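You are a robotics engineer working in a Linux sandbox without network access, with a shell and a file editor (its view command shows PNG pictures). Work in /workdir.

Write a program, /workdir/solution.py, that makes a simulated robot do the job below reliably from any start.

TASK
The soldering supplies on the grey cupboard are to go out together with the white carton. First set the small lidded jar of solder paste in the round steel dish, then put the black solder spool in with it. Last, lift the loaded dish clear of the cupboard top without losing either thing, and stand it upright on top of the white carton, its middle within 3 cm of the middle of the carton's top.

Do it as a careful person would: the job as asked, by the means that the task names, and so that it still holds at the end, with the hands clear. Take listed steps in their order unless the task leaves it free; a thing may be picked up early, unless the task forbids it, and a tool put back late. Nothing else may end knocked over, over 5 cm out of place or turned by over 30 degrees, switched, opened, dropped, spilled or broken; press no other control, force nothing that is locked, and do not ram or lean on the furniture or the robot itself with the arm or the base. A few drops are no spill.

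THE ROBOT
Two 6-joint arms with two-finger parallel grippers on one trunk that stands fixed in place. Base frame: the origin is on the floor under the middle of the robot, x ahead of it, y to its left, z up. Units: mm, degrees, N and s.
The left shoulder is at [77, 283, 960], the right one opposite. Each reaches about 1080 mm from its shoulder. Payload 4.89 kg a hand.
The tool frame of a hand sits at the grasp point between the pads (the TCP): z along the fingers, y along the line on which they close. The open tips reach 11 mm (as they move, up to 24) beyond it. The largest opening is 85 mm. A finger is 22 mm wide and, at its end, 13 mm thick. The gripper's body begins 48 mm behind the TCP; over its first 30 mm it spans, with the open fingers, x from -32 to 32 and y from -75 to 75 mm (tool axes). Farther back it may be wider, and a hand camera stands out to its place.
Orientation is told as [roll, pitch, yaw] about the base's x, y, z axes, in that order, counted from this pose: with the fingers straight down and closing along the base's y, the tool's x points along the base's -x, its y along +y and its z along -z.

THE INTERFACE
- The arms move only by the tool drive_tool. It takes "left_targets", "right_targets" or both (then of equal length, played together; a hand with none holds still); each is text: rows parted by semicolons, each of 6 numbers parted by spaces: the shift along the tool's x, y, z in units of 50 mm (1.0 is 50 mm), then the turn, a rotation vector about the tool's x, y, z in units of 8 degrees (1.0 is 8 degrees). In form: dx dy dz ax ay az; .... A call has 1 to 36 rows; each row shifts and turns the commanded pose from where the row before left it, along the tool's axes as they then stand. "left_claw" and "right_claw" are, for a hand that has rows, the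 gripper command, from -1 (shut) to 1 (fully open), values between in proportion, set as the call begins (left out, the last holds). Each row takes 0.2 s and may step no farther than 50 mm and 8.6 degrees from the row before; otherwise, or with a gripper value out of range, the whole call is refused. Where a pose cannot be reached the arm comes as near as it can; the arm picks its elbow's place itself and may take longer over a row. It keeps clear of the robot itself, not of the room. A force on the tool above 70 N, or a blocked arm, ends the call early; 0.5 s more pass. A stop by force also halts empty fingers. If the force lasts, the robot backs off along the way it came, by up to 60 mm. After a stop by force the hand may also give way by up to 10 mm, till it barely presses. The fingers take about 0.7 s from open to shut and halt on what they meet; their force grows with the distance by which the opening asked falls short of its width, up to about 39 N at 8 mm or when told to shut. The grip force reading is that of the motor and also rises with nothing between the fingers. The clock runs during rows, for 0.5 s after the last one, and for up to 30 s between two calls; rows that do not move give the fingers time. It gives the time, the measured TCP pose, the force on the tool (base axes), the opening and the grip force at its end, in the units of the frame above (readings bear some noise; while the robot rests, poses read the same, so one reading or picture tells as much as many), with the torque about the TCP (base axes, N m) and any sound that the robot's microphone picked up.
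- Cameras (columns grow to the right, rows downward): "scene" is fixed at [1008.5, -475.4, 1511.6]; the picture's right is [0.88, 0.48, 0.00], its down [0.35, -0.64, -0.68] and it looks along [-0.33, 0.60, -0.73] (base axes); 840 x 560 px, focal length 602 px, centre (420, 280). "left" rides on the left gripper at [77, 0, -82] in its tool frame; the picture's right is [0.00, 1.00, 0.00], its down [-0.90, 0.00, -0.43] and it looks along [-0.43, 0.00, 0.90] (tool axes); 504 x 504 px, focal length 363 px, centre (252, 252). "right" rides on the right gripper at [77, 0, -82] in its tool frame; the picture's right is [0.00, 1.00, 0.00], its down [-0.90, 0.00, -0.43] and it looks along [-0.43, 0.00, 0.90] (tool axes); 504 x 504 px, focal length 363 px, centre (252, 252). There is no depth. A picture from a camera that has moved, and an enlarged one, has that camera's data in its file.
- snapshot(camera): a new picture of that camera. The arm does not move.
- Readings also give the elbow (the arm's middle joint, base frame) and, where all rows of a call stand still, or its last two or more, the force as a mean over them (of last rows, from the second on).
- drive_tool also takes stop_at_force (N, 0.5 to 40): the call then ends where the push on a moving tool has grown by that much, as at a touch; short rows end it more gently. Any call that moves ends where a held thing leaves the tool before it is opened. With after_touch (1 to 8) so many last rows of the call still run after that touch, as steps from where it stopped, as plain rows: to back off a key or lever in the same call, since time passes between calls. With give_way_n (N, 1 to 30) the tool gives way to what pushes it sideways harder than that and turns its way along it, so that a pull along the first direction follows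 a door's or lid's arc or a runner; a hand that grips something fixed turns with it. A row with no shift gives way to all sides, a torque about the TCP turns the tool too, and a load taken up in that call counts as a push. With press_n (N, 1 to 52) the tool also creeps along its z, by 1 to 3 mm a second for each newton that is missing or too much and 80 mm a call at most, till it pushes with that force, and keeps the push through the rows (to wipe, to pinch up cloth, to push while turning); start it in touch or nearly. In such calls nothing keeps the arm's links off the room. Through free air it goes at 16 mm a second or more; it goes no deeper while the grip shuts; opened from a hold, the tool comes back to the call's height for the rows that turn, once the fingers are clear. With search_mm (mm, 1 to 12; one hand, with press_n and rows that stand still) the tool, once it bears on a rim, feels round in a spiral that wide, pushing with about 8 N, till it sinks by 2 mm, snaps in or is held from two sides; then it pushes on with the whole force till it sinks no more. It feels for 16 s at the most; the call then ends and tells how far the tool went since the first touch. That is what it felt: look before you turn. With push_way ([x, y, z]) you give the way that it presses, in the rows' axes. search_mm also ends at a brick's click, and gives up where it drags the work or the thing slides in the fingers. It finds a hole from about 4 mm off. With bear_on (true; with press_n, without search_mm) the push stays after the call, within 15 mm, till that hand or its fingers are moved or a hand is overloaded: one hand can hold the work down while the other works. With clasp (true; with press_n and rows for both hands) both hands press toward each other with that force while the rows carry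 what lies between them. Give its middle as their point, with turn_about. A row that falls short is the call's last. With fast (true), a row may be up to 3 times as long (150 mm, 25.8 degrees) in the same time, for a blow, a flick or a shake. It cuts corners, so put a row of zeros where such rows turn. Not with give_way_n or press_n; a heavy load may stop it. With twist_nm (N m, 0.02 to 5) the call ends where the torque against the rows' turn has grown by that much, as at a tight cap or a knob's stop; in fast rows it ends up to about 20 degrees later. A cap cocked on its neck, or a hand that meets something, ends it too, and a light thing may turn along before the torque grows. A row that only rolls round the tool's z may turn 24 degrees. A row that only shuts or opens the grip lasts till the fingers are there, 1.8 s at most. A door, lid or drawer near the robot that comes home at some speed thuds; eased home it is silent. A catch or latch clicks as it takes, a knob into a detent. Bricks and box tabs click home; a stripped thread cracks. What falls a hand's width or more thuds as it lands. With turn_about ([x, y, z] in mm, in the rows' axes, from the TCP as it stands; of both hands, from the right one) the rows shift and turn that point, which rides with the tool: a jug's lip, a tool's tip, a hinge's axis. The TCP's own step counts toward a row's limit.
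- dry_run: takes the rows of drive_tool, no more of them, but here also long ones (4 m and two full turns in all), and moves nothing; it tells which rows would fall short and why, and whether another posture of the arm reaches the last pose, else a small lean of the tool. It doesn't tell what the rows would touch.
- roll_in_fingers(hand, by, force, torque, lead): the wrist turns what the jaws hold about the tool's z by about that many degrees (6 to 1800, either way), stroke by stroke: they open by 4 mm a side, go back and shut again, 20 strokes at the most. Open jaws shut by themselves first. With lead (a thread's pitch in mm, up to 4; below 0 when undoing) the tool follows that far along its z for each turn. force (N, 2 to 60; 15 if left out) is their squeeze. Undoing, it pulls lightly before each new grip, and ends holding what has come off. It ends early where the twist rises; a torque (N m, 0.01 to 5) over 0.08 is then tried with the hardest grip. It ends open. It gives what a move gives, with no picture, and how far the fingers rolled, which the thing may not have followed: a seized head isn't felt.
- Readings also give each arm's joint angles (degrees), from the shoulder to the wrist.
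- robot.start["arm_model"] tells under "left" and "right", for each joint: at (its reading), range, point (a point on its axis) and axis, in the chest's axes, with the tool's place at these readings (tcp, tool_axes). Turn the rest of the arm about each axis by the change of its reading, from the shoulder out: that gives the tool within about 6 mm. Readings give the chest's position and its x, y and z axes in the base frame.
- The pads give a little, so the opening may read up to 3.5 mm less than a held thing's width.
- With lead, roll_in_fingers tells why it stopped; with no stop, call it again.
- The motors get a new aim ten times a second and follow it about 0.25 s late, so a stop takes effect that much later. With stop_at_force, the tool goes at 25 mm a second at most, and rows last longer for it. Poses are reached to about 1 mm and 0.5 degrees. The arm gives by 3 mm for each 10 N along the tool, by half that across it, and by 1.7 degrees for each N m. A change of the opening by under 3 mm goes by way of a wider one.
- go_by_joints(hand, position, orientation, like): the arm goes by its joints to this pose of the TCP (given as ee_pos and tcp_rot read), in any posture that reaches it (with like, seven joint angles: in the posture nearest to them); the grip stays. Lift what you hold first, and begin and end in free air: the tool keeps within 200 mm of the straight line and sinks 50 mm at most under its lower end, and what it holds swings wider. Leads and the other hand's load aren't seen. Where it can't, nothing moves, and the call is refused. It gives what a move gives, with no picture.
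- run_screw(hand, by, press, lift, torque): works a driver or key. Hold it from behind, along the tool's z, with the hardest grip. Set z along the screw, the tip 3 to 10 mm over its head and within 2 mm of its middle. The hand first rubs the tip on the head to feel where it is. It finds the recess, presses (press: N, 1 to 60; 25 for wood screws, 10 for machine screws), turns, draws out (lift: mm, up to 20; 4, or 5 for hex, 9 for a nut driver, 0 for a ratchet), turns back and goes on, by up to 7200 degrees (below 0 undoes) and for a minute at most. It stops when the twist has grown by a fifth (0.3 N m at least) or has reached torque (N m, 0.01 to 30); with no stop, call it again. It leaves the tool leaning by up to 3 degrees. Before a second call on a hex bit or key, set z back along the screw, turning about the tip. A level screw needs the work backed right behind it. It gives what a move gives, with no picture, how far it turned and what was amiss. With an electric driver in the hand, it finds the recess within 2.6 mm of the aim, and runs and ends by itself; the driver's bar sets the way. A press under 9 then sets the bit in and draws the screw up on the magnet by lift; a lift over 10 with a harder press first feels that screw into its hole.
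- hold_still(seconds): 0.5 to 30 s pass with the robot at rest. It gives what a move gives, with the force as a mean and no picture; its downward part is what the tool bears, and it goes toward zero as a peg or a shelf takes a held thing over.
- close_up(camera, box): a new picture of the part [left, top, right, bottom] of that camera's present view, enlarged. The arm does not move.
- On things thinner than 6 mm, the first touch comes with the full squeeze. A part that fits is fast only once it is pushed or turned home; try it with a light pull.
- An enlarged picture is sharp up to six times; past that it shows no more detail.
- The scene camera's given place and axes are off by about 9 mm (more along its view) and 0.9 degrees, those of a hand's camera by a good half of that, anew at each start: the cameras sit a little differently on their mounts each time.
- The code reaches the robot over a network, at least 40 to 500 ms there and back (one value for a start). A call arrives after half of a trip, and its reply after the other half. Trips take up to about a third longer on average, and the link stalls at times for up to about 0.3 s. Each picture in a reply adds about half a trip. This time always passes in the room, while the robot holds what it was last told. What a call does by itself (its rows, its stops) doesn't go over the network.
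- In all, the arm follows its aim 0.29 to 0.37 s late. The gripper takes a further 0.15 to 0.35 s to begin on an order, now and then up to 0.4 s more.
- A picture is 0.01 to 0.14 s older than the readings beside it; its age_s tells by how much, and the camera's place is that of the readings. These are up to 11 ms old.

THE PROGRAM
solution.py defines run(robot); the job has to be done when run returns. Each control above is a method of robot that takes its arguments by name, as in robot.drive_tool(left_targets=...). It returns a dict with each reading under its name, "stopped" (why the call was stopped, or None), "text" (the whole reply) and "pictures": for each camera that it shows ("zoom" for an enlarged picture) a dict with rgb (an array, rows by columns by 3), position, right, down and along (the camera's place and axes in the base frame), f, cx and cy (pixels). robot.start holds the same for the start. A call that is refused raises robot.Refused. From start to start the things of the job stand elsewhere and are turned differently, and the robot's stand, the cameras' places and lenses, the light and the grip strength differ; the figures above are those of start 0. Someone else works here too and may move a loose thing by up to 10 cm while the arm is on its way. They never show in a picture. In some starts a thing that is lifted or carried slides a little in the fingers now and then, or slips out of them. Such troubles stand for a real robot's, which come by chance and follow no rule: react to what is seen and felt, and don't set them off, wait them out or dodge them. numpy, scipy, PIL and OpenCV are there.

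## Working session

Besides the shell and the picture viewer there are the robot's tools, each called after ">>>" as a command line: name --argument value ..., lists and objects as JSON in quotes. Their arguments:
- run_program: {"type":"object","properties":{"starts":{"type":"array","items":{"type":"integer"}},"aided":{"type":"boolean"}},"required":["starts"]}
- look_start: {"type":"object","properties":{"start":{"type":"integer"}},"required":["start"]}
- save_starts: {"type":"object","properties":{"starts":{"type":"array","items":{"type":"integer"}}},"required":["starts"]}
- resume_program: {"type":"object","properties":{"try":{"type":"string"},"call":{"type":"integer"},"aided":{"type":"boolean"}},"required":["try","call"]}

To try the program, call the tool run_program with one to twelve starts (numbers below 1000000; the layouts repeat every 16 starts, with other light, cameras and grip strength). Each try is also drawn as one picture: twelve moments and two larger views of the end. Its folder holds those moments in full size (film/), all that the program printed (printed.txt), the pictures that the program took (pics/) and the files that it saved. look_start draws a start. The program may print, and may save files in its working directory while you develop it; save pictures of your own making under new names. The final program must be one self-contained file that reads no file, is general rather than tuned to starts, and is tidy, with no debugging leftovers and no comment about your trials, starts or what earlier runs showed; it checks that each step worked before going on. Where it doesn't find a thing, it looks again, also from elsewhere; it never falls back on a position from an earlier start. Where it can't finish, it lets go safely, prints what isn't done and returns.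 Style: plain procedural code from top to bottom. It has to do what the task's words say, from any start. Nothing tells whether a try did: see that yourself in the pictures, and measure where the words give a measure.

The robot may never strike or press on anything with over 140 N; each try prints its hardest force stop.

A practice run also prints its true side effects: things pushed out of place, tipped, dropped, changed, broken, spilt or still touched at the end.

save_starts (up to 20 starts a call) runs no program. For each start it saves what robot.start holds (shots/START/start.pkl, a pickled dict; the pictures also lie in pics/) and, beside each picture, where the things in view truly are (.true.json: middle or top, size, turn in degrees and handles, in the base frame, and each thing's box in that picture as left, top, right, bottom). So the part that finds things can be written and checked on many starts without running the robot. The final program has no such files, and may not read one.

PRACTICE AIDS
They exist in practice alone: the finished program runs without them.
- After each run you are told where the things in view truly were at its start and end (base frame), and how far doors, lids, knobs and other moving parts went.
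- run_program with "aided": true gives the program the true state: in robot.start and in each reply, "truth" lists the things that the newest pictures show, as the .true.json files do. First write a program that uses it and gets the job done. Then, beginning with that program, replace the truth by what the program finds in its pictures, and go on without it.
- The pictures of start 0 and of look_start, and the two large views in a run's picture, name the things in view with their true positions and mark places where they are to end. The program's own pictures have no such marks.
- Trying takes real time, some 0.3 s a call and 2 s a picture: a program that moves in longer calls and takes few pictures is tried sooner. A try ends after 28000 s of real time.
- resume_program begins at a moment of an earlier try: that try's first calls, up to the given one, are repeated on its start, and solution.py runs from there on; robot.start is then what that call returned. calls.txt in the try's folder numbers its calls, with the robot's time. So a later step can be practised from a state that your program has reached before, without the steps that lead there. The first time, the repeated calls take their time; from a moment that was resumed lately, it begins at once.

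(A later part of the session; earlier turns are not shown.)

```bash
cd /workdir; ls; wc -l src/*.py; cat src/p0_head.py src/p1_see.py
```

```text
__pycache__
bak
dev
pics
runs
shots
solution.py
src
start0
   97 src/p0_head.py
  246 src/p1_see.py
  314 src/p2_plan.py
   85 src/p3_move.py
  139 src/p4_look.py
  237 src/p5_act.py
 1118 total
"""Put the solder paste jar and then the solder spool in the steel dish, and stand the dish on the carton.

Lengths are in mm and angles in degrees, in the base frame unless said otherwise.
A hand pose is [x, y, z, yaw, lean, pitch]; with no lean and a negative pitch the fingers point down and ahead.
A thing is a dict with its kind, the middle of its base and, for the spool and the carton, its turn.
"""
import cv2
import numpy as np
from scipy.ndimage import gaussian_filter1d, map_coordinates
from scipy.optimize import least_squares
from scipy.signal import fftconvolve
from scipy.sparse.csgraph import dijkstra
from scipy.spatial.transform import Rotation

# The robot.
SIDE = {"left": 1, "right": -1}
FINGERS_DOWN = np.diag([-1.0, 1.0, -1.0])
CAMERA_AXES = np.array([[0, 1, 0], [-0.9028, 0, -0.4301], [-0.4301, 0, 0.9028]]).T
WIDE_OPEN = 85.0
DRAG_OPENING = 11.0  # the two tips together are then too wide for the spool's hollow top
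YAWS = np.arange(-200, 201, 10.0)
UP = np.array([0.0, 0.0, 1.0])

# The fixed furniture. Its x and y count from the cupboard's front left corner, which is found in the pictures.
TOP = 800.0
TOP_DEPTH, TOP_WIDTH = 427.0, 800.0
HANDLE_FRONT = 248.0
FURNITURE = [  # x from, x to, y from, y to, top
    (0, TOP_DEPTH, -TOP_WIDTH, 0, TOP),  # cupboard
    (-84, 600, 29, 131, 2500),  # partition
    (TOP_DEPTH, 600, -1100, 131, 2500),  # back wall
    (264, TOP_DEPTH, -391, -29, 1058),  # drawer cabinet
    (187, 327, -530, -430, 828),  # charger
] + [(HANDLE_FRONT, 265, y - 13, y + 13, 1030) for y in (-343.5, -254.5, -165.5, -76.5)]  # columns of handles
FURNITURE_LINES = [  # one end, other end, way across
    ((0, -760, TOP), (0, -20, TOP), (1, 0, 0)),
    ((19, -760, TOP), (19, -20, TOP), (1, 0, 0)),
    ((30, 0, TOP), (240, 0, TOP), (0, 1, 0)),
    ((1, -400, 300), (1, -400, 790), (0, 1, 0)),
    ((2, -1, 200), (2, -1, 790), (0, 1, 0)),
    ((-84, 28, 150), (-84, 28, 800), (0, 1, 0)),
] + [((267, y, 810), (267, y, 1000), (0, 1, 0)) for y in (-388, -299, -210, -121, -32)]

VANTAGES = [(130, -350, 0), (140, -140, 20), (130, -560, 0),  # x, y looked at, and the hand's yaw
            (190, -330, -30), (60, -280, 45), (170, -520, 30), (130, -700, 0), (200, -100, 0)]

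# The things. A ring is an edge on a thing's top: its radius, and 1 if it is brighter outside, -1 inside, 0 either.
HEIGHT = {"jar": 30.0, "spool": 22.0, "dish": 35.0, "carton": 60.0}
RADIUS = {"jar": 17.5, "spool": 20.5, "dish": 50.0}
RINGS = {"jar": [(13.03, 1)], "spool": [(14.94, 1), (19.86, -1)], "dish": [(49.9, 0)]}
SHOWS_IN = {"jar": "warmth", "spool": "light", "dish": "light"}
GRIPPED_WIDTH = {"jar": 35.0, "spool": 40.5, "dish": 5.5}
CARTON_HALF = np.array([100.0, 55.0])
TAPE_HALF = 16.5
DISH_FLOOR = 4.0
DISH_INSIDE = 46.4
DISH_FLARE = 8.3
WIRE_END = np.array([[21.2, -8.8, 16.2], [28.8, -5.9, 19.4], [39.3, 0.0, 27.0]])  # sticks out of the spool


# ---------------------------------------------------------------- geometry

def heading(angle):
    """Level unit vectors at these angles from the x axis."""
    angle = np.radians(angle)
    return np.stack([np.cos(angle), np.sin(angle), 0 * angle], -1)


def turned(points, angle):
    """Points turned about the vertical; angle broadcasts against all but their last axis."""
    return points[..., :1] * heading(angle) + points[..., 1:2] * heading(angle + 90.0) + points[..., 2:] * UP


def wrapped(angle):
    return (angle + 180.0) % 360.0 - 180.0


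def lattice(*values):
    """All combinations of the values, one in each row."""
    return np.stack(np.meshgrid(*values, indexing="ij"), -1).reshape(-1, len(values)).astype(float)


def tool_axes(poses):
    turn = Rotation.from_euler("ZXY", poses[..., 3:].reshape(-1, 3), degrees=True).as_matrix()
    return turn.reshape(poses.shape[:-1] + (3, 3)) @ FINGERS_DOWN


def fingertip(opening):
    """How far the tips reach beyond the TCP; they swing on links."""
    return np.sqrt(57.15 ** 2 - (opening / 2 - 6) ** 2) - 33.15


def wire_end(count, start=0.0):
    """Points along the spool's stiff wire end, in the spool's own frame."""
    along = np.linspace(start, 2, count)
    return np.column_stack([np.interp(along, [0, 1, 2], column) for column in WIRE_END.T])


# ---------------------------------------------------------------- reading pictures

def make_view(picture, camera, opening=None):
    """A hand camera's picture as log brightness and colour, with its true place. Given the opening, the fingers are blanked.

    The camera has a stated place in the tool frame, and a mount: how far it truly sits off that (shift, turn).
    """
    mount = camera["mount"]
    stated = Rotation.from_matrix(np.column_stack([picture["right"], picture["down"], picture["along"]])).as_matrix()
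    tool = stated @ CAMERA_AXES.T
    rgb = cv2.GaussianBlur(np.asarray(picture["rgb"], np.float32), (0, 0), 0.7) + 12
    view = {
        "origin": picture["position"] + stated @ mount[:3],
        "axes": stated @ Rotation.from_rotvec(mount[3:], degrees=True).as_matrix(),
        "f": picture["f"],
        "centre": np.array([picture["cx"], picture["cy"]]) - 0.5,
        "tool": tool,
        "tcp": picture["position"] - tool @ camera["place"],
        "light": np.log(rgb.mean(2)),
        "warmth": np.log(rgb[..., 0] / rgb[..., 2]),
    }
    if opening is not None:
        hidden = finger_mask(view, opening)
        view["light"][hidden] = view["warmth"][hidden] = np.nan
    return view


def finger_mask(view, opening):
    """The pixels whose rays pass through the fingers or their links."""
    rows, columns = np.indices(view["light"].shape)
    across = (np.stack([columns, rows], -1) - view["centre"]) / view["f"]
    ray = np.dstack([across, np.ones(rows.shape)]) @ view["axes"].T @ view["tool"]
    eye = (view["origin"] - view["tcp"]) @ view["tool"]
    tip = fingertip(opening)
    inward = np.maximum(-ray[..., 0], 1e-6)
    enters = (eye[0] - 13) / inward
    leaves = np.minimum((eye[0] + 13) / inward, (tip + 1.5 - eye[2]) / ray[..., 2])
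    thickness = np.where(eye[2] + enters * ray[..., 2] > tip - 36, 16, 45)
    return ((leaves > enters) & (abs(eye[1] + leaves * ray[..., 1]) > opening / 2 - 1.5)
            & (abs(eye[1] + enters * ray[..., 1]) < opening / 2 + thickness))


def blank_round(view, kind, base):
    """Blank a round thing out of the view."""
    rim = base + (RADIUS[kind] + 3) * heading(np.arange(0, 360, 10.0))
    outline = project(view, np.vstack([rim - 4 * UP, rim + (HEIGHT[kind] + 3) * UP])).clip(-5000, 5000)
    hidden = cv2.fillConvexPoly(np.zeros(view["light"].shape, np.uint8), cv2.convexHull(outline.astype(np.int32)), 1) > 0
    view["light"][hidden] = view["warmth"][hidden] = np.nan


def project(view, points):
    seen = (points - view["origin"]) @ view["axes"]
    return view["centre"] + view["f"] * seen[..., :2] / np.maximum(seen[..., 2:], 1e-3)


def sample(view, points, channel="light"):
    """The picture's values at points in the room; NaN where it does not show them."""
    pixel = project(view, points)
    return map_coordinates(view[channel], [pixel[..., 1], pixel[..., 0]], order=1, cval=np.nan)


def step_across(view, points, across, channel="light"):
    return sample(view, points + across, channel) - sample(view, points - across, channel)


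def fit_edges(view, channel, model, guess, signs, reaches, stiffness, facing=UP):
    """Fit model(values) -> (points, normals), an outline in a plane, to the edges near it.

    Gives the values, and for each point of the outline whether it then lies on an edge.
    """
    values = np.array(guess, float)
    for reach in reaches:
        points, normals = model(values)
        offsets = np.linspace(-1.3 * reach, 1.3 * reach, 53)
        profile = np.exp(sample(view, points[:, None] + normals[:, None] * offsets[:, None], channel))
        slope = gaussian_filter1d(profile, 1.5, axis=1, order=1)[:, 6:-6]
        best = np.nan_to_num(np.where(signs[:, None] == 0, abs(slope), slope * signs[:, None])).argmax(1)
        good = (best > 0) & (best < slope.shape[1] - 1) & np.isfinite(profile).all(1)
        at, normals = (points + normals * offsets[6 + best][:, None])[good], normals[good]
        edge = project(view, at)
        square = (project(view, at + np.cross(facing, normals)) - edge)[:, ::-1] * [1, -1]
        square /= np.sum(square * (project(view, at + normals) - edge), 1, keepdims=True)

        def misses(values):
            return np.sum((edge - project(view, model(values)[0][good])) * square, 1)

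        values = least_squares(lambda v: np.r_[np.arctan(misses(v) * 2.5 / reach) * reach / 2.5, (v - guess) * stiffness],
                               values, max_nfev=20).x
    good[good] = abs(misses(values)) < reaches[-1] / 3
    return values, good


def camera_mount(picture, place, opening):
    """How a hand camera sits off its stated place (shift, turn), from the light strips on its own fingers."""
    view = make_view(picture, {"place": place, "mount": np.zeros(6)})
    tip, half = fingertip(opening), opening / 2
    strips = []
    for side in (-1, 1):
        for z in np.arange(tip - 34, tip - 9, 2.0):
            strips += [(11, side * (half + 1.45), z, 0, side, 0), (11, side * (half + 6.65), z, 0, -side, 0)]
        strips += [(11, side * (half + y), tip - 37.3, 0, 0, 1) for y in np.arange(2.6, 5.6, 0.4)]
    points = view["tcp"] + np.array(strips)[:, :3] @ view["tool"].T
    normals = np.array(strips)[:, 3:] @ view["tool"].T
    inside = view["tcp"] + lattice([11], [-half - 4, half + 4], tip - np.array([7, 21, 35])) @ view["tool"].T
    shifts = lattice(*[np.arange(-span, span + 1, 1.4) for span in (18.2, 18.2, 32.2)])
    moves = (shifts @ view["axes"].T)[:, None]
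    steps = np.nan_to_num(step_across(view, points[::3] - moves, 1.2 * normals[::3])).clip(-0.3, 0.3)
    uneven = np.nan_to_num(np.ptp(sample(view, inside - moves), axis=1), nan=0.3).clip(0, 0.3)
    shift = shifts[(steps.mean(1) - uneven / 5).argmax()]

    def as_seen(mount):
        back = view["axes"] @ Rotation.from_rotvec(mount[3:], degrees=True).as_matrix() @ view["axes"].T
        return view["origin"] + (points - view["origin"] - view["axes"] @ mount[:3]) @ back, normals @ back

    mount, hits = fit_edges(view, "light", as_seen, np.r_[shift, 0, 0, 0], np.ones(len(points)), (2, 1.2, 0.8),
                            np.array([0.02, 0.02, 0.02, 0.2, 0.2, 0.2]), view["tool"][:, 0])
    return mount, hits.mean()


def find_corner(views, guess, spans, step):
    """The cupboard's front left corner near the guess, where the furniture's lines fit best; and how well they fit."""
    points = np.concatenate([np.linspace(start, end, 14) for start, end, _ in FURNITURE_LINES])
    across = (2.5 + 0.7 * step) * np.repeat([way for _, _, way in FURNITURE_LINES], 14, axis=0)
    corners = guess + lattice(*[np.arange(-span, span + 1, step) for span in spans], [0])
    score = 0
    for view in views:
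        before, on, after = (sample(view, corners[:, None] + points + across * k) for k in (-1, 0, 1))
        score = score + np.nan_to_num(abs(on - before) + abs(on - after)).clip(0, 0.35).mean(1)
    return corners[score.argmax()], score.max() / len(views)


def plan_view(view, corner, height, step, channel="light"):
    """The picture as it would look from straight above, true for whatever is at this height; and its places."""
    xs, ys = np.arange(-50, 330, step), np.arange(-TOP_WIDTH - 20, 30, step)
    places = (corner + lattice(xs, ys, [height])).reshape(len(xs), len(ys), 3)
    return sample(view, places, channel), places


def spot_round(view, corner, kind, base):
    """Where a round thing most likely stands at this height, and how well its rings match there (0 to 1)."""
    picture, places = plan_view(view, corner, base + HEIGHT[kind], 1.0, SHOWS_IN[kind])
    down, right = np.gradient(picture)
    slope = np.nan_to_num(down + 1j * right)
    slope /= np.hypot(abs(slope), 0.008 if kind == "dish" else 0.04)
    rows, columns = np.mgrid[-54:55, -54:55]
    outward = rows + 1j * columns
    score = 0
    for radius, sign in RINGS[kind]:
        power = 1 if sign else 2
        ring = np.exp(-0.5 * ((abs(outward) - radius) / (0.6 * power)) ** 2)
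        pattern = (sign or 1) * ring * np.exp(-1j * power * np.angle(outward)) / ring.sum()
        score = score + fftconvolve(slope ** power, pattern[::-1, ::-1], "same").real / len(RINGS[kind])
    best = np.unravel_index(score.argmax(), score.shape)
    return places[best] - HEIGHT[kind] * UP, score[best]


def measure_round(view, kind, base, reach, tilt=None):
    """The middle of a round thing's base, from the rings on its top near the guess; and the share of them seen.

    Given a guess of its tilt, the thing is in the fingers, where it may sink and tilt about the line between them.
    """
    outward = np.tile(heading(np.arange(0, 360, 5.0)), (len(RINGS[kind]), 1))
    radii, signs = np.repeat(np.array(RINGS[kind]), 72, axis=0).T
    hinge, stiffness = (np.zeros(3), 1.0) if tilt is None else (view["tool"][:, 1], 0.05)

    def rings(values):
        turn = Rotation.from_rotvec(values[3] * hinge, degrees=True)
        return values[:3] + turn.apply(HEIGHT[kind] * UP + radii[:, None] * outward), turn.apply(outward)

    values, hits = fit_edges(view, SHOWS_IN[kind], rings, np.r_[base, tilt or 0], signs,
                             (reach, reach, (reach + 1) / 2, 1, 1), np.array([0.01, 0.01, stiffness, stiffness]))
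    return values[:3], hits.mean()


def wire_evidence(view, base):
    """For each turn of the spool, in steps of a degree, how much its wire end shows as a thin line in the view."""
    wire = wire_end(24, 0.3)
    turns = np.arange(360.0)[:, None]
    points = base + turned(wire, turns)
    across = np.cross(turned(np.gradient(wire, axis=0), turns), points - view["origin"])
    across /= np.linalg.norm(across, axis=-1, keepdims=True)
    light = sample(view, points[..., None, :] + across[..., None, :] * np.linspace(-1.8, 1.8, 13)[:, None])
    before, on, after = light[..., :-6], light[..., 3:-3], light[..., 6:]
    ridge = np.maximum(np.minimum(on - before, on - after), np.minimum(before - on, after - on))
    ridge = np.nan_to_num(ridge).clip(0, 0.15)
    return np.stack(np.split(ridge, 3, axis=1)).mean(2).max(-1).mean(0)


def spool_askew(view, dish, jar):
    """The spool where it lies askew beside the jar in the dish and shows only as dark patches; None if there are too few."""
    places = lattice(np.arange(-40, 41, 2), np.arange(-40, 41, 2), [20])
    places = dish + places[np.hypot(places[:, 0], places[:, 1]) < 40]
    blank_round(view, "jar", jar)
    dark = sample(view, places[np.linalg.norm((places - jar)[:, :2], axis=1) > 27]) < np.nanmedian(view["light"]) - 0.5
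    if 4 * dark.sum() < 220:
        return None
    return {"kind": "spool", "base": jar + 1.5 * (dish - jar) * [1, 1, 0], "turn": 0.0, "sure": False}


def find_carton(view, corner):
    """The carton, by the orange tape that runs along the middle of its top; None unless an end of it is plain."""
    height = TOP + HEIGHT["carton"]
    warmth, places = plan_view(view, corner, height, 4.0, "warmth")
    orange = np.nan_to_num(4 * (warmth - np.nanmedian(warmth)) - 1).clip(-0.5, 1)
    around = lattice(*[np.arange(-128, 129, 4)] * 2, [0]).reshape(65, 65, 3)
    options = []
    for turn in np.arange(0, 180, 3.0):
        along, across = abs(np.moveaxis(turned(around, -turn), -1, 0)[:2])
        on_tape = (along < CARTON_HALF[0]) & (across < TAPE_HALF)
        beside = (along < CARTON_HALF[0] + 16) & (across < CARTON_HALF[1]) & ~on_tape
        score = fftconvolve(orange, on_tape, "same") - fftconvolve(orange.clip(0, 1), beside, "same")
        options.append((score.max(), *places.reshape(-1, 3)[score.argmax(), :2], turn))
    sides = [(x, side * TAPE_HALF, 0, 0, side, 0) for x in np.linspace(-96, 96, 30) for side in (-1, 1)]
    ends = [(side * CARTON_HALF[0], y, 0, side, 0, 0) for y in np.linspace(-12, 12, 15) for side in (-1, 1)]
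    outline = np.array(sides + ends, float)
    (x, y, turn), hits = fit_edges(
        view, "warmth", lambda v: ([v[0], v[1], height] + turned(outline[:, :3], v[2]), turned(outline[:, 3:], v[2])),
        max(options)[1:], -np.ones(len(outline)), (12, 6, 3), np.full(3, 0.02))
    if hits[:len(sides)].sum() < 5 or hits[len(sides):].reshape(-1, 2).sum(0).max() < 8:
        return None
    return {"kind": "carton", "base": np.array([x, y, TOP]), "turn": turn}


def tape_in_place(view, carton):
    """Whether what shows of the carton's top has its tape just where it was."""
    places = lattice(np.arange(-120, 121, 3), np.arange(-48, 49, 3), [HEIGHT["carton"]])
    warmth = sample(view, carton["base"] + turned(places, carton["turn"]), "warmth")
    off_tape = (abs(places[:, :2]) - [CARTON_HALF[0], TAPE_HALF]).max(1)
    on, beside = (warmth[np.isfinite(warmth) & part] for part in (off_tape < -4, off_tape > 5))
    if min(len(on), len(beside)) < 8:
        return False
    orange = np.median(beside) + 0.25
    return np.mean(on > orange) > 0.85 and np.mean(beside > orange) < 0.04


def bare_places(view, corner):
    """Places on the cupboard top where the view shows nothing but its plain grey for 28 mm around."""
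    light, places = plan_view(view, corner, TOP, 2.0)
    warmth = plan_view(view, corner, TOP, 2.0, "warmth")[0]
    inward = places[..., 0] - corner[0]
    on_top = (inward > 20) & (inward < HANDLE_FRONT - 25) & (abs(places[..., 1] - corner[1] + TOP_WIDTH / 2) < 380)
    plain = on_top & (np.hypot(*np.gradient(light)) < 0.06) & (abs(warmth - np.nanmedian(warmth)) < 0.15)
    free = 2 * cv2.distanceTransform(plain.astype(np.uint8), cv2.DIST_L2, 5)
    return places[::8, ::8][free[::8, ::8] > 28]
```

```bash
cd /workdir; cat src/p2_plan.py src/p3_move.py
```

```text
# ---------------------------------------------------------------- clearance

def hand_balls(opening):
    """The gripper, its camera and the wrist as balls (x, y, z, radius) in the tool frame."""
    tip, half = fingertip(opening), opening / 2
    one_side = np.vstack([
        lattice([-11, 11], half + np.array([0, 6.5, 13]), tip - np.array([0, 6, 12, 19, 26, 34, 42]), [0]),
        lattice([-5.5, 0, 5.5], half + np.array([0, 6.5, 13]), [tip], [0]),
        lattice([0], [half, half + 13], tip - np.array([10, 20, 30]), [0]),
        lattice([-14, 14], [half + 18, half + 31], [tip - 42, tip - 58], [1]),
        lattice([-19, 19], [62, 76], [-35, -65, -95], [3]),
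        lattice([-32, 32], [12, 38], [-48, -78], [3]),
        lattice([-54], [15], [-70, -107], [3]),
    ])
    middle = [(80, 0, -85, 26), (52, 0, -100, 22), (0, 0, -110, 44), (0, 0, -150, 48), (0, 0, -195, 52), (0, 0, -242, 68)]
    return np.vstack([one_side, one_side * [1, -1, 1, 1], middle])


def arm_balls(hand, poses):
    """The wrist housings and the forearm as balls for each pose, and how much reach and joint range are left."""
    side = SIDE[hand]
    shoulder = np.array([60.0, 420.0 * side, 960.0])
    fingers = tool_axes(poses)[..., 2]
    wrist = poses[..., :3] - 242 * fingers - shoulder
    swing = np.degrees(np.arctan2(wrist[..., 1], wrist[..., 0])
                       + side * np.arcsin(134 / np.maximum(np.hypot(wrist[..., 0], wrist[..., 1]), 134)))
    ahead, left = heading(swing), heading(swing + 90)
    link = np.cross(fingers, left)
    knuckle = wrist - 100 * link / np.linalg.norm(link, axis=-1, keepdims=True)
    forearm_end = knuckle + 127 * side * left
    out, high = np.sum(forearm_end * ahead, -1), forearm_end[..., 2]
    stretch = np.hypot(out, high)
    rise = np.arctan2(high, out) + np.arccos(np.clip((425 ** 2 + stretch ** 2 - 392 ** 2) / (850 * stretch), -1, 1))
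    elbow = 425 * (np.cos(rise)[..., None] * ahead + np.sin(rise)[..., None] * UP)
    centres = [knuckle, forearm_end] + [forearm_end + share * (elbow - forearm_end) for share in (0.2, 0.45, 0.7, 1)]
    centres = shoulder + np.stack(centres, -2)
    radii = np.broadcast_to(np.array([[68], [85], [70], [65], [65], [80]]), centres.shape[:-1] + (1,))
    spare = np.min([(806 - stretch) / 2, stretch - 230, 166 - abs(poses[..., 3] - swing),
                    100 * (0.75 - abs(np.sum(fingers * left, -1)))], axis=0)
    return np.concatenate([centres, radii], -1), spare


def outline_balls(thing, lift):
    """A thing's lower outline as balls, raised by lift."""
    if thing["kind"] == "jar":
        rings = [(15.5, lift), (RADIUS["jar"], 21 + min(lift, 0))]
    else:
        rings = [(RADIUS[thing["kind"]], lift)]
    balls = [np.c_[radius * heading(np.arange(0, 360, 20.0)) + z * UP, np.zeros(18)] for radius, z in rings]
    if thing["kind"] == "spool":
        balls.append(np.c_[turned(wire_end(5) + min(lift, 0) * UP, thing["turn"]), np.full(5, 2.0)])
    return np.vstack(balls) + np.r_[thing["base"], 0]


def obstacles(corner, things):
    """The furniture and these things as upright prisms: x, y, turn, half length, half width, rounding, top, margin."""
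    prisms = [(corner[0] + (x0 + x1) / 2, corner[1] + (y0 + y1) / 2, 0, (x1 - x0) / 2, (y1 - y0) / 2, 0, top, 3)
              for x0, x1, y0, y1, top in FURNITURE]
    dish = None
    for thing in things:
        kind, (x, y, z) = thing["kind"], thing["base"]
        if kind == "dish":
            dish = thing["base"]
        elif kind == "carton":
            prisms.append((x, y, thing["turn"], *CARTON_HALF, 0, z + HEIGHT[kind], 3))
        else:
            prisms.append((x, y, 0, 0, 0, RADIUS[kind], z + HEIGHT[kind], 1.5))
        if kind == "spool":
            prisms += [(px, py, 0, 0, 0, 3, pz + 2, 0.5) for px, py, pz in thing["base"] + turned(wire_end(4), thing["turn"])]
    return np.array(prisms, float), dish


def beyond(sideways, above):
    """Signed distance from a prism, given the distances from its side and its top."""
    return np.where((sideways > 0) & (above > 0), np.hypot(sideways, above), np.maximum(sideways, above))


def slack_of(balls, middle, room):
    """For each set of balls, the room left to each obstacle. The dish is hollow for sets whose middle lies over it."""
    prisms, dish = room
    slack = []
    for x, y, turn, length, width, rounding, top, margin in prisms:
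        cos, sin = heading(turn)[:2]
        dx, dy = balls[..., 0] - x, balls[..., 1] - y
        sideways = beyond(abs(dx * cos + dy * sin) - length, abs(dy * cos - dx * sin) - width) - rounding
        slack.append((beyond(sideways, balls[..., 2] - top) - balls[..., 3]).min(-1) - margin)
    if dish is not None:
        out = np.hypot(balls[..., 0] - dish[0], balls[..., 1] - dish[1])
        above = balls[..., 2] - dish[2] - HEIGHT["dish"]
        wall = DISH_INSIDE + np.minimum(above, 0) * np.tan(np.radians(DISH_FLARE))
        inside = np.linalg.norm((middle - dish)[..., :2], axis=-1)[..., None] < 35
        sideways = np.where(inside, wall - out, out - RADIUS["dish"] - 1.5)
        slack.append((beyond(sideways, above) - balls[..., 3]).min(-1))
    return np.stack(slack, -1)


def hand_slack(hand, poses, balls, room):
    """For each pose, the room that the hand's balls and the arm have to each obstacle, and the arm's spare reach."""
    arm, spare = arm_balls(hand, poses)
    centres = poses[:, None, :3] + balls[:, :3] @ tool_axes(poses).transpose(0, 2, 1)
    placed = np.concatenate([centres, np.broadcast_to(balls[:, 3:], centres.shape[:2] + (1,))], -1)
    return np.c_[slack_of(np.concatenate([placed, arm], 1), poses[:, :3], room), spare]


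def risk(slack):
    """A cost that grows as things come close, and is infinite where they meet."""
    near = slack.clip(0, None)
    return np.where(slack.min(-1) < 0, np.inf, (np.exp(-near / 4) + np.exp(-near)).sum(-1))


def between(start, end, step):
    """The poses that lead from start to end in steps of at most so many mm and a fifth as many degrees."""
    count = int(max(np.linalg.norm((end - start)[:3]), 5 * abs(end - start)[3:].sum()) / step) + 1
    return np.linspace(start, end, count + 1)[1:]


def find_route(hand, start, goal, balls, room):
    """The waypoints of a short clear way, through places higher up and drawn back if need be; None if there is none."""
    ends = np.array([start, goal])
    at_ends = hand_slack(hand, ends, balls, room)

    def clear(poses):
        # It may be as tight as at an end only near that end.
        apart = np.linalg.norm(poses[:, None, :3] - ends[:, :3], axis=-1)
        needed = np.minimum((at_ends + apart[..., None] / 12).min(1), 4) - 0.5
        return (hand_slack(hand, poses, balls, room) >= needed).all(1)

    if clear(between(start, goal, 10)).all():
        return [goal]
    detours = lattice([0, -40, -130], [0, -90, 90], [0, 30, 100])
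    nodes = np.array([np.r_[place[:3] + detour, angles[3:]] for detour in detours for place in ends for angles in ends])
    nodes = np.vstack([ends, nodes[clear(nodes)]])
    lengths = 40 + np.linalg.norm((nodes[:, None] - nodes) * [1, 1, 1, 2, 2, 2], axis=-1)
    checked = set()
    for _ in range(250):
        onward = dijkstra(lengths, indices=1, return_predecessors=True)[1]
        if onward[0] < 0:
            break
        path = [0]
        while path[-1] != 1:
            path.append(onward[path[-1]])
        for a, b in set(zip(path, path[1:])) - checked:
            checked.add((a, b))
            if not clear(between(nodes[a], nodes[b], 12)).all():
                lengths[a, b] = lengths[b, a] = np.inf
        if np.isfinite(lengths[path[:-1], path[1:]]).all():
            return list(nodes[path[1:]])
    return None


# ---------------------------------------------------------------- choosing grips and places

def grips_for(kind):
    """The ways to hold a thing. 'held' leads from the TCP to the thing's base when the hand's yaw is 0."""
    width = GRIPPED_WIDTH[kind]
    tip = fingertip(width)
    holds = []
    for pitch in range(-50, 41, 10):
        if kind == "dish":
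            # One finger is inside and one outside, and both lean with the wall, so that the dish stays level.
            for side in (1, -1):
                axes = tool_axes(np.array([0, 0, 0, 0, -side * DISH_FLARE, pitch]))
                holds.append((-side * DISH_FLARE, pitch, axes @ [0, 0, tip - 11] - [0, side * 46.2, 24], 0))
        else:
            # Off the middle of the pads, the thing can stand nearer to the dish's wall.
            axes = tool_axes(np.array([0, 0, 0, 0, 0, pitch]))
            level, above_base = HEIGHT[kind] - 4, {"jar": 10.0, "spool": 7.5}[kind]
            lowest = tip * axes[2, 2] - 11 * abs(axes[2, 0])
            for shift in (-5.5, 0, 5.5):
                depth = (level - above_base + lowest - axes[2, 0] * shift) / axes[2, 2]
                holds.append((0, pitch, axes @ [shift, 0, depth] - level * UP, abs(shift) / 15))
    return [{"hand": hand, "lean": lean, "pitch": pitch, "held": held, "opening": width + play,
             "cost": cost + (abs(pitch + 5) / 25) ** 2 + 1.5 * (play < 10)}
            for hand in SIDE for lean, pitch, held, cost in holds for play in (13, 7)]


def holding_poses(grip, bases, yaws):
    """The hand's poses when the thing in this grip stands at these bases."""
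    ones = np.ones(len(yaws))
    return np.c_[bases - turned(grip["held"], yaws), yaws, grip["lean"] * ones, grip["pitch"] * ones]


def pose_costs(hand, poses, balls, room):
    """The risk of each pose. The arm must also be able to rise from it."""
    costs = np.full(len(poses), np.inf)
    within = arm_balls(hand, poses + [0, 0, 60, 0, 0, 0])[1] >= 0
    if within.any():
        costs[within] = risk(hand_slack(hand, poses[within], balls, room)) + (poses[within, 3] / 110) ** 2
    return costs


def tried_before(job, thing, hand, poses):
    """A cost for poses like those with which the thing was already approached where it still stands."""
    cost = 0
    for base, used, pose in job["tried"]:
        if np.linalg.norm(base - thing["base"]) < 8:
            same_place = (abs(poses[:, 3] - pose[3]) < 35) & (np.linalg.norm(poses[:, :3] - pose[:3], axis=1) < 35)
            cost = cost + same_place * (1.5 + 1.5 * (used == hand) * (poses[:, 5] == pose[5]))
    return cost


def carried_with(job, kind):
    """The kinds of the things that go along when this one is lifted."""
    return [kind] + [other for other in ("jar", "spool") if kind == "dish" and in_dish(job, other)]


def in_dish(job, kind):
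    offset = job["things"][kind]["base"] - job["things"]["dish"]["base"]
    return np.hypot(offset[0], offset[1]) < 32 and -2 < offset[2] < 12


def dish_spots(job, kind):
    """Spots (x, y, z, hand's yaw, cost) at the dish's side, where the fingers fit in along its wall.

    The jar had best stand at the near side, which leaves the far side to the spool and the left rim to the fingers.
    """
    yaw, side, out = lattice(YAWS, [-1, 1], {"jar": [23, 24.5], "spool": [15, 16.5, 18]}[kind]).T
    bases = job["things"]["dish"]["base"] + DISH_FLOOR * UP + (side * out)[:, None] * heading(yaw)
    cost = 3 * (1 + side * heading(yaw + 10)[:, 0]) + (24.5 - out) / 2 if kind == "jar" else 0 * yaw
    return np.c_[bases, yaw, cost]


def table_spots(job, kind):
    """Spots on the cupboard top that have room around them and are near the dish."""
    base = job["things"][kind]["base"]
    places = np.vstack([job["bare"], base]) if abs(base[2] - TOP) < 2 else job["bare"]
    space = slack_of(np.c_[places + 10 * UP, np.zeros(len(places))][:, None], places, room_without(job, kind))
    way = np.linalg.norm(places - base, axis=1) + 2 * np.linalg.norm(places - job["things"]["dish"]["base"], axis=1)
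    cost = (way - way.min()) / 150 + np.exp(3 - space[:, 1:].min(1) / 25)
    best = np.argsort(cost)[:8]
    index, yaw = lattice(best, YAWS).T
    return np.c_[places[index.astype(int)], yaw, cost[index.astype(int)]]


def carton_spots(job, kind):
    top = job["things"]["carton"]["base"] + HEIGHT["carton"] * UP
    return np.c_[np.tile(top, (len(YAWS), 1)), YAWS, 0 * YAWS]


def entry_over(job, kind, bases):
    """From where a thing is lowered to these bases. The spool comes down along the dish's wall, wide of the jar's lid."""
    out = (bases - job["things"]["dish"]["base"]) * [1, 1, 0]
    outward = (22 / np.linalg.norm(out, axis=-1, keepdims=True).clip(1, 22) - 1) * out
    return bases + (16 if kind == "dish" else 46) * UP + (kind == "spool") * outward


def plan_move(job, kind, spots_for, grip=None):
    """The best way to take a thing to one of its spots: its cost, the grip with the yaw to take it at, and the spot.

    Given a grip, the thing is already held in it. The cost is infinite if there is no clear way.
    """
    thing, spots = job["things"][kind], spots_for(job, kind)
    here, there = room_without(job, *[kind] * (kind == "dish")), room_without(job, *carried_with(job, kind))
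    turns = np.arange(0, 360, 5.0) if kind == "spool" else np.zeros(1)
    outlines = np.array([outline_balls({"kind": kind, "base": np.zeros(3), "turn": turn}, 6) for turn in turns])
    fits = risk(slack_of(outlines + np.c_[spots[:, :3], 0 * spots[:, 3]][:, None, None], spots[:, None, :3], there))
    if kind == "spool" and spots_for is table_spots:
        # Set aside, the spool should lie as it will in the dish: its wire end in the gap beside the jar.
        away = job["things"]["dish"]["base"] - job["things"]["jar"]["base"]
        fits = fits + abs(wrapped(turns - np.degrees(np.arctan2(away[1], away[0])) + 150)).clip(50, None) / 12 - 50 / 12
    usable = np.isfinite(fits).any(1)
    spots, fits = spots[usable], fits[usable]
    best = (np.inf, None, None)
    caught = kind == "spool" and not grip and slack_of(outline_balls(thing, 6), thing["base"], obstacles(job["corner"], [])).min() < -3
    if caught or not len(spots):
        return best
    for option in [grip] if grip else grips_for(kind):
        hand, shut = option["hand"], GRIPPED_WIDTH[kind]
        if grip:
            yaws, taking = np.array([grip["yaw"]]), np.zeros(1)
        else:
            balls = np.vstack([hand_balls(option["opening"]), hand_balls(shut + 5)])
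            yaws, poses = YAWS, holding_poses(option, thing["base"], YAWS)
            taking = pose_costs(hand, poses, balls, here) + tried_before(job, thing, hand, poses)
        if taking.min() + option["cost"] >= best[0]:
            continue
        putting = np.maximum(*(pose_costs(hand, holding_poses(option, bases, spots[:, 3]), hand_balls(shut + 2), there)
                               for bases in (spots[:, :3], entry_over(job, kind, spots[:, :3]))))
        swing = spots[:, 3] - yaws[:, None]
        ends_turned = np.rint((thing["turn"] + swing) / 5).astype(int) % len(turns)
        costs = (option["cost"] + (hand != job["busy"]) + taking[:, None] + putting + spots[:, 4]
                 + fits[np.arange(len(spots)), ends_turned] + abs(swing) / 200)
        if spots_for is table_spots:
            costs[(np.linalg.norm(spots[:, :3] - thing["base"], axis=1) < 25) & (abs(wrapped(swing)) < 25)] = np.inf
        if costs.min() < best[0]:
            take, put = np.unravel_index(costs.argmin(), costs.shape)
            best = (costs.min(), dict(option, yaw=yaws[take]), spots[put])
    return best


def plan_drag(job, kind):
    """How to draw a thing out of a tight place with a fingertip on its top: the cost, the hand, its first pose and the way."""
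    thing, room = job["things"][kind], room_without(job, kind)
    ways = 45 * heading(np.arange(90, 291, 10.0))
    path = np.linspace(0, 1, 5)[:, None] * ways[:, None]
    slack = slack_of(outline_balls(thing, 6) + np.pad(path, ((0, 0), (0, 0), (0, 1)))[:, :, None], thing["base"] + path, room)
    free = (slack >= np.minimum(slack[:, :1], 0) - 1).all((1, 2)) & (thing["base"][0] + ways[:, 0] > job["corner"][0] + 35)
    to_bare = np.linalg.norm(thing["base"] + ways[:, None] - job["bare"], axis=-1).min(1, initial=60)
    way_costs = np.where(free, np.exp(-slack[:, -1, 1:] / 40).sum(1) + (to_bare / 18) ** 2, np.inf)
    poses = lattice([0], [0], [0], np.arange(-45, 91, 15), [0, -25, 25, 40], [-30, -40, -50])
    balls = hand_balls(DRAG_OPENING)
    lowest = [11, 0, fingertip(DRAG_OPENING)] + np.sign(poses[:, 4:5]) * [0, -13 - DRAG_OPENING / 2, 0]
    poses[:, :3] = thing["base"] + HEIGHT[kind] * UP - 3 * heading(poses[:, 3]) - np.einsum("nij,nj->ni", tool_axes(poses), lowest)
    best = (np.inf, None, None, None)
    for hand in SIDE:
        own = abs(poses[:, 4]) / 12 + (hand != job["busy"]) + tried_before(job, thing, hand, poses)
        for index in np.argsort(own + pose_costs(hand, poses, balls, room))[:20]:
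            passed = poses[index] + np.pad(path[:, ::2], ((0, 0), (0, 0), (0, 3)))
            costs = own[index] + way_costs + pose_costs(hand, passed.reshape(-1, 6), balls, room).reshape(-1, 3).sum(1)
            if costs.min() < best[0]:
                best = (costs.min(), hand, poses[index], ways[costs.argmin()])
    return best


# ---------------------------------------------------------------- moving

def measured_pose(job, hand):
    readings = job["readings"]
    turn = Rotation.from_euler("xyz", readings[hand + "_tcp_rot"], degrees=True)
    return np.r_[readings[hand + "_ee_pos"], turn.as_euler("ZXY", degrees=True)]


def opening_of(job, hand):
    return job["readings"][hand + "_opening"]


def drive(job, hand, poses, **options):
    """Take the hand through these poses, one to a row. Tells whether it was stopped or fell short on the way."""
    for first in range(0, len(poses), 36):
        chain = np.vstack([job["aim"][hand], poses[first:first + 36]])
        axes = tool_axes(chain)
        shifts = np.einsum("nji,nj->ni", axes[:-1], np.diff(chain[:, :3], axis=0)) / 50
        turns = Rotation.from_matrix(axes[:-1].transpose(0, 2, 1) @ axes[1:]).as_rotvec(degrees=True) / 8
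        rows = "; ".join(" ".join(f"{value:.5f}" for value in row) for row in np.c_[shifts, turns])
        job["readings"] = job["robot"].drive_tool(**{hand + "_targets": rows}, **options)
        job["aim"][hand] = chain[-1]
        miss = measured_pose(job, hand) - chain[-1]
        if job["readings"]["stopped"] or "out of reach" in job["readings"]["text"] or np.linalg.norm(miss[:3]) > 10:
            job["aim"][hand] = chain[-1] + np.r_[miss[:3], wrapped(miss[3:])]
            return True
    return False


def move(job, hand, goal, step, **options):
    return drive(job, hand, between(job["aim"][hand], goal, step), **options)


def set_opening(job, hand, opening):
    drive(job, hand, job["aim"][hand][None], **{hand + "_claw": 2 * opening / WIDE_OPEN - 1})


def raised(pose, by):
    """The pose moved up, along its lean."""
    way = UP + np.tan(np.radians(pose[4])) * heading(pose[3] - 90)
    return np.r_[pose[:3] + by * way, pose[3:]]


def settle(job, hand, pose):
    """Move the last bit to the pose, counting from where the hand truly is."""
    for _ in range(3):
        job["aim"][hand] = np.r_[measured_pose(job, hand)[:3], job["aim"][hand][3:]]
        if np.linalg.norm((pose - job["aim"][hand])[:3]) < 0.6:
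            break
        move(job, hand, pose, 8)


def travel(job, hand, goal, balls, room, step):
    """Go to the goal by a clear route. Tells whether the hand got there."""
    route = find_route(hand, job["aim"][hand], goal, balls, room)
    if route is None:
        return False
    for waypoint in route:
        if abs(waypoint - job["aim"][hand]).max() > 0.1 and move(job, hand, waypoint, step):
            return False
    return True


def room_without(job, *kinds):
    return obstacles(job["corner"], [thing for kind, thing in job["things"].items() if kind not in kinds])


def park(job, hand):
    """Draw the hand back to the robot, out of the way of the other one."""
    goal = np.array([340.0, 250.0 * SIDE[hand], 1080.0, 0, 0, 0])
    return travel(job, hand, goal, hand_balls(opening_of(job, hand)), room_without(job), 36)


def bring(job, hand, goal, opening):
    """Park the other hand, and take this one, empty, to the goal with this opening."""
    other = "left" if hand == "right" else "right"
    if opening < opening_of(job, hand) - 1.5:
        set_opening(job, hand, opening)
    if not (park(job, other) and travel(job, hand, goal, hand_balls(opening_of(job, hand)), room_without(job), 36)):
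        return False
    if opening > opening_of(job, hand) + 1.5:
        set_opening(job, hand, opening)
    return True
```

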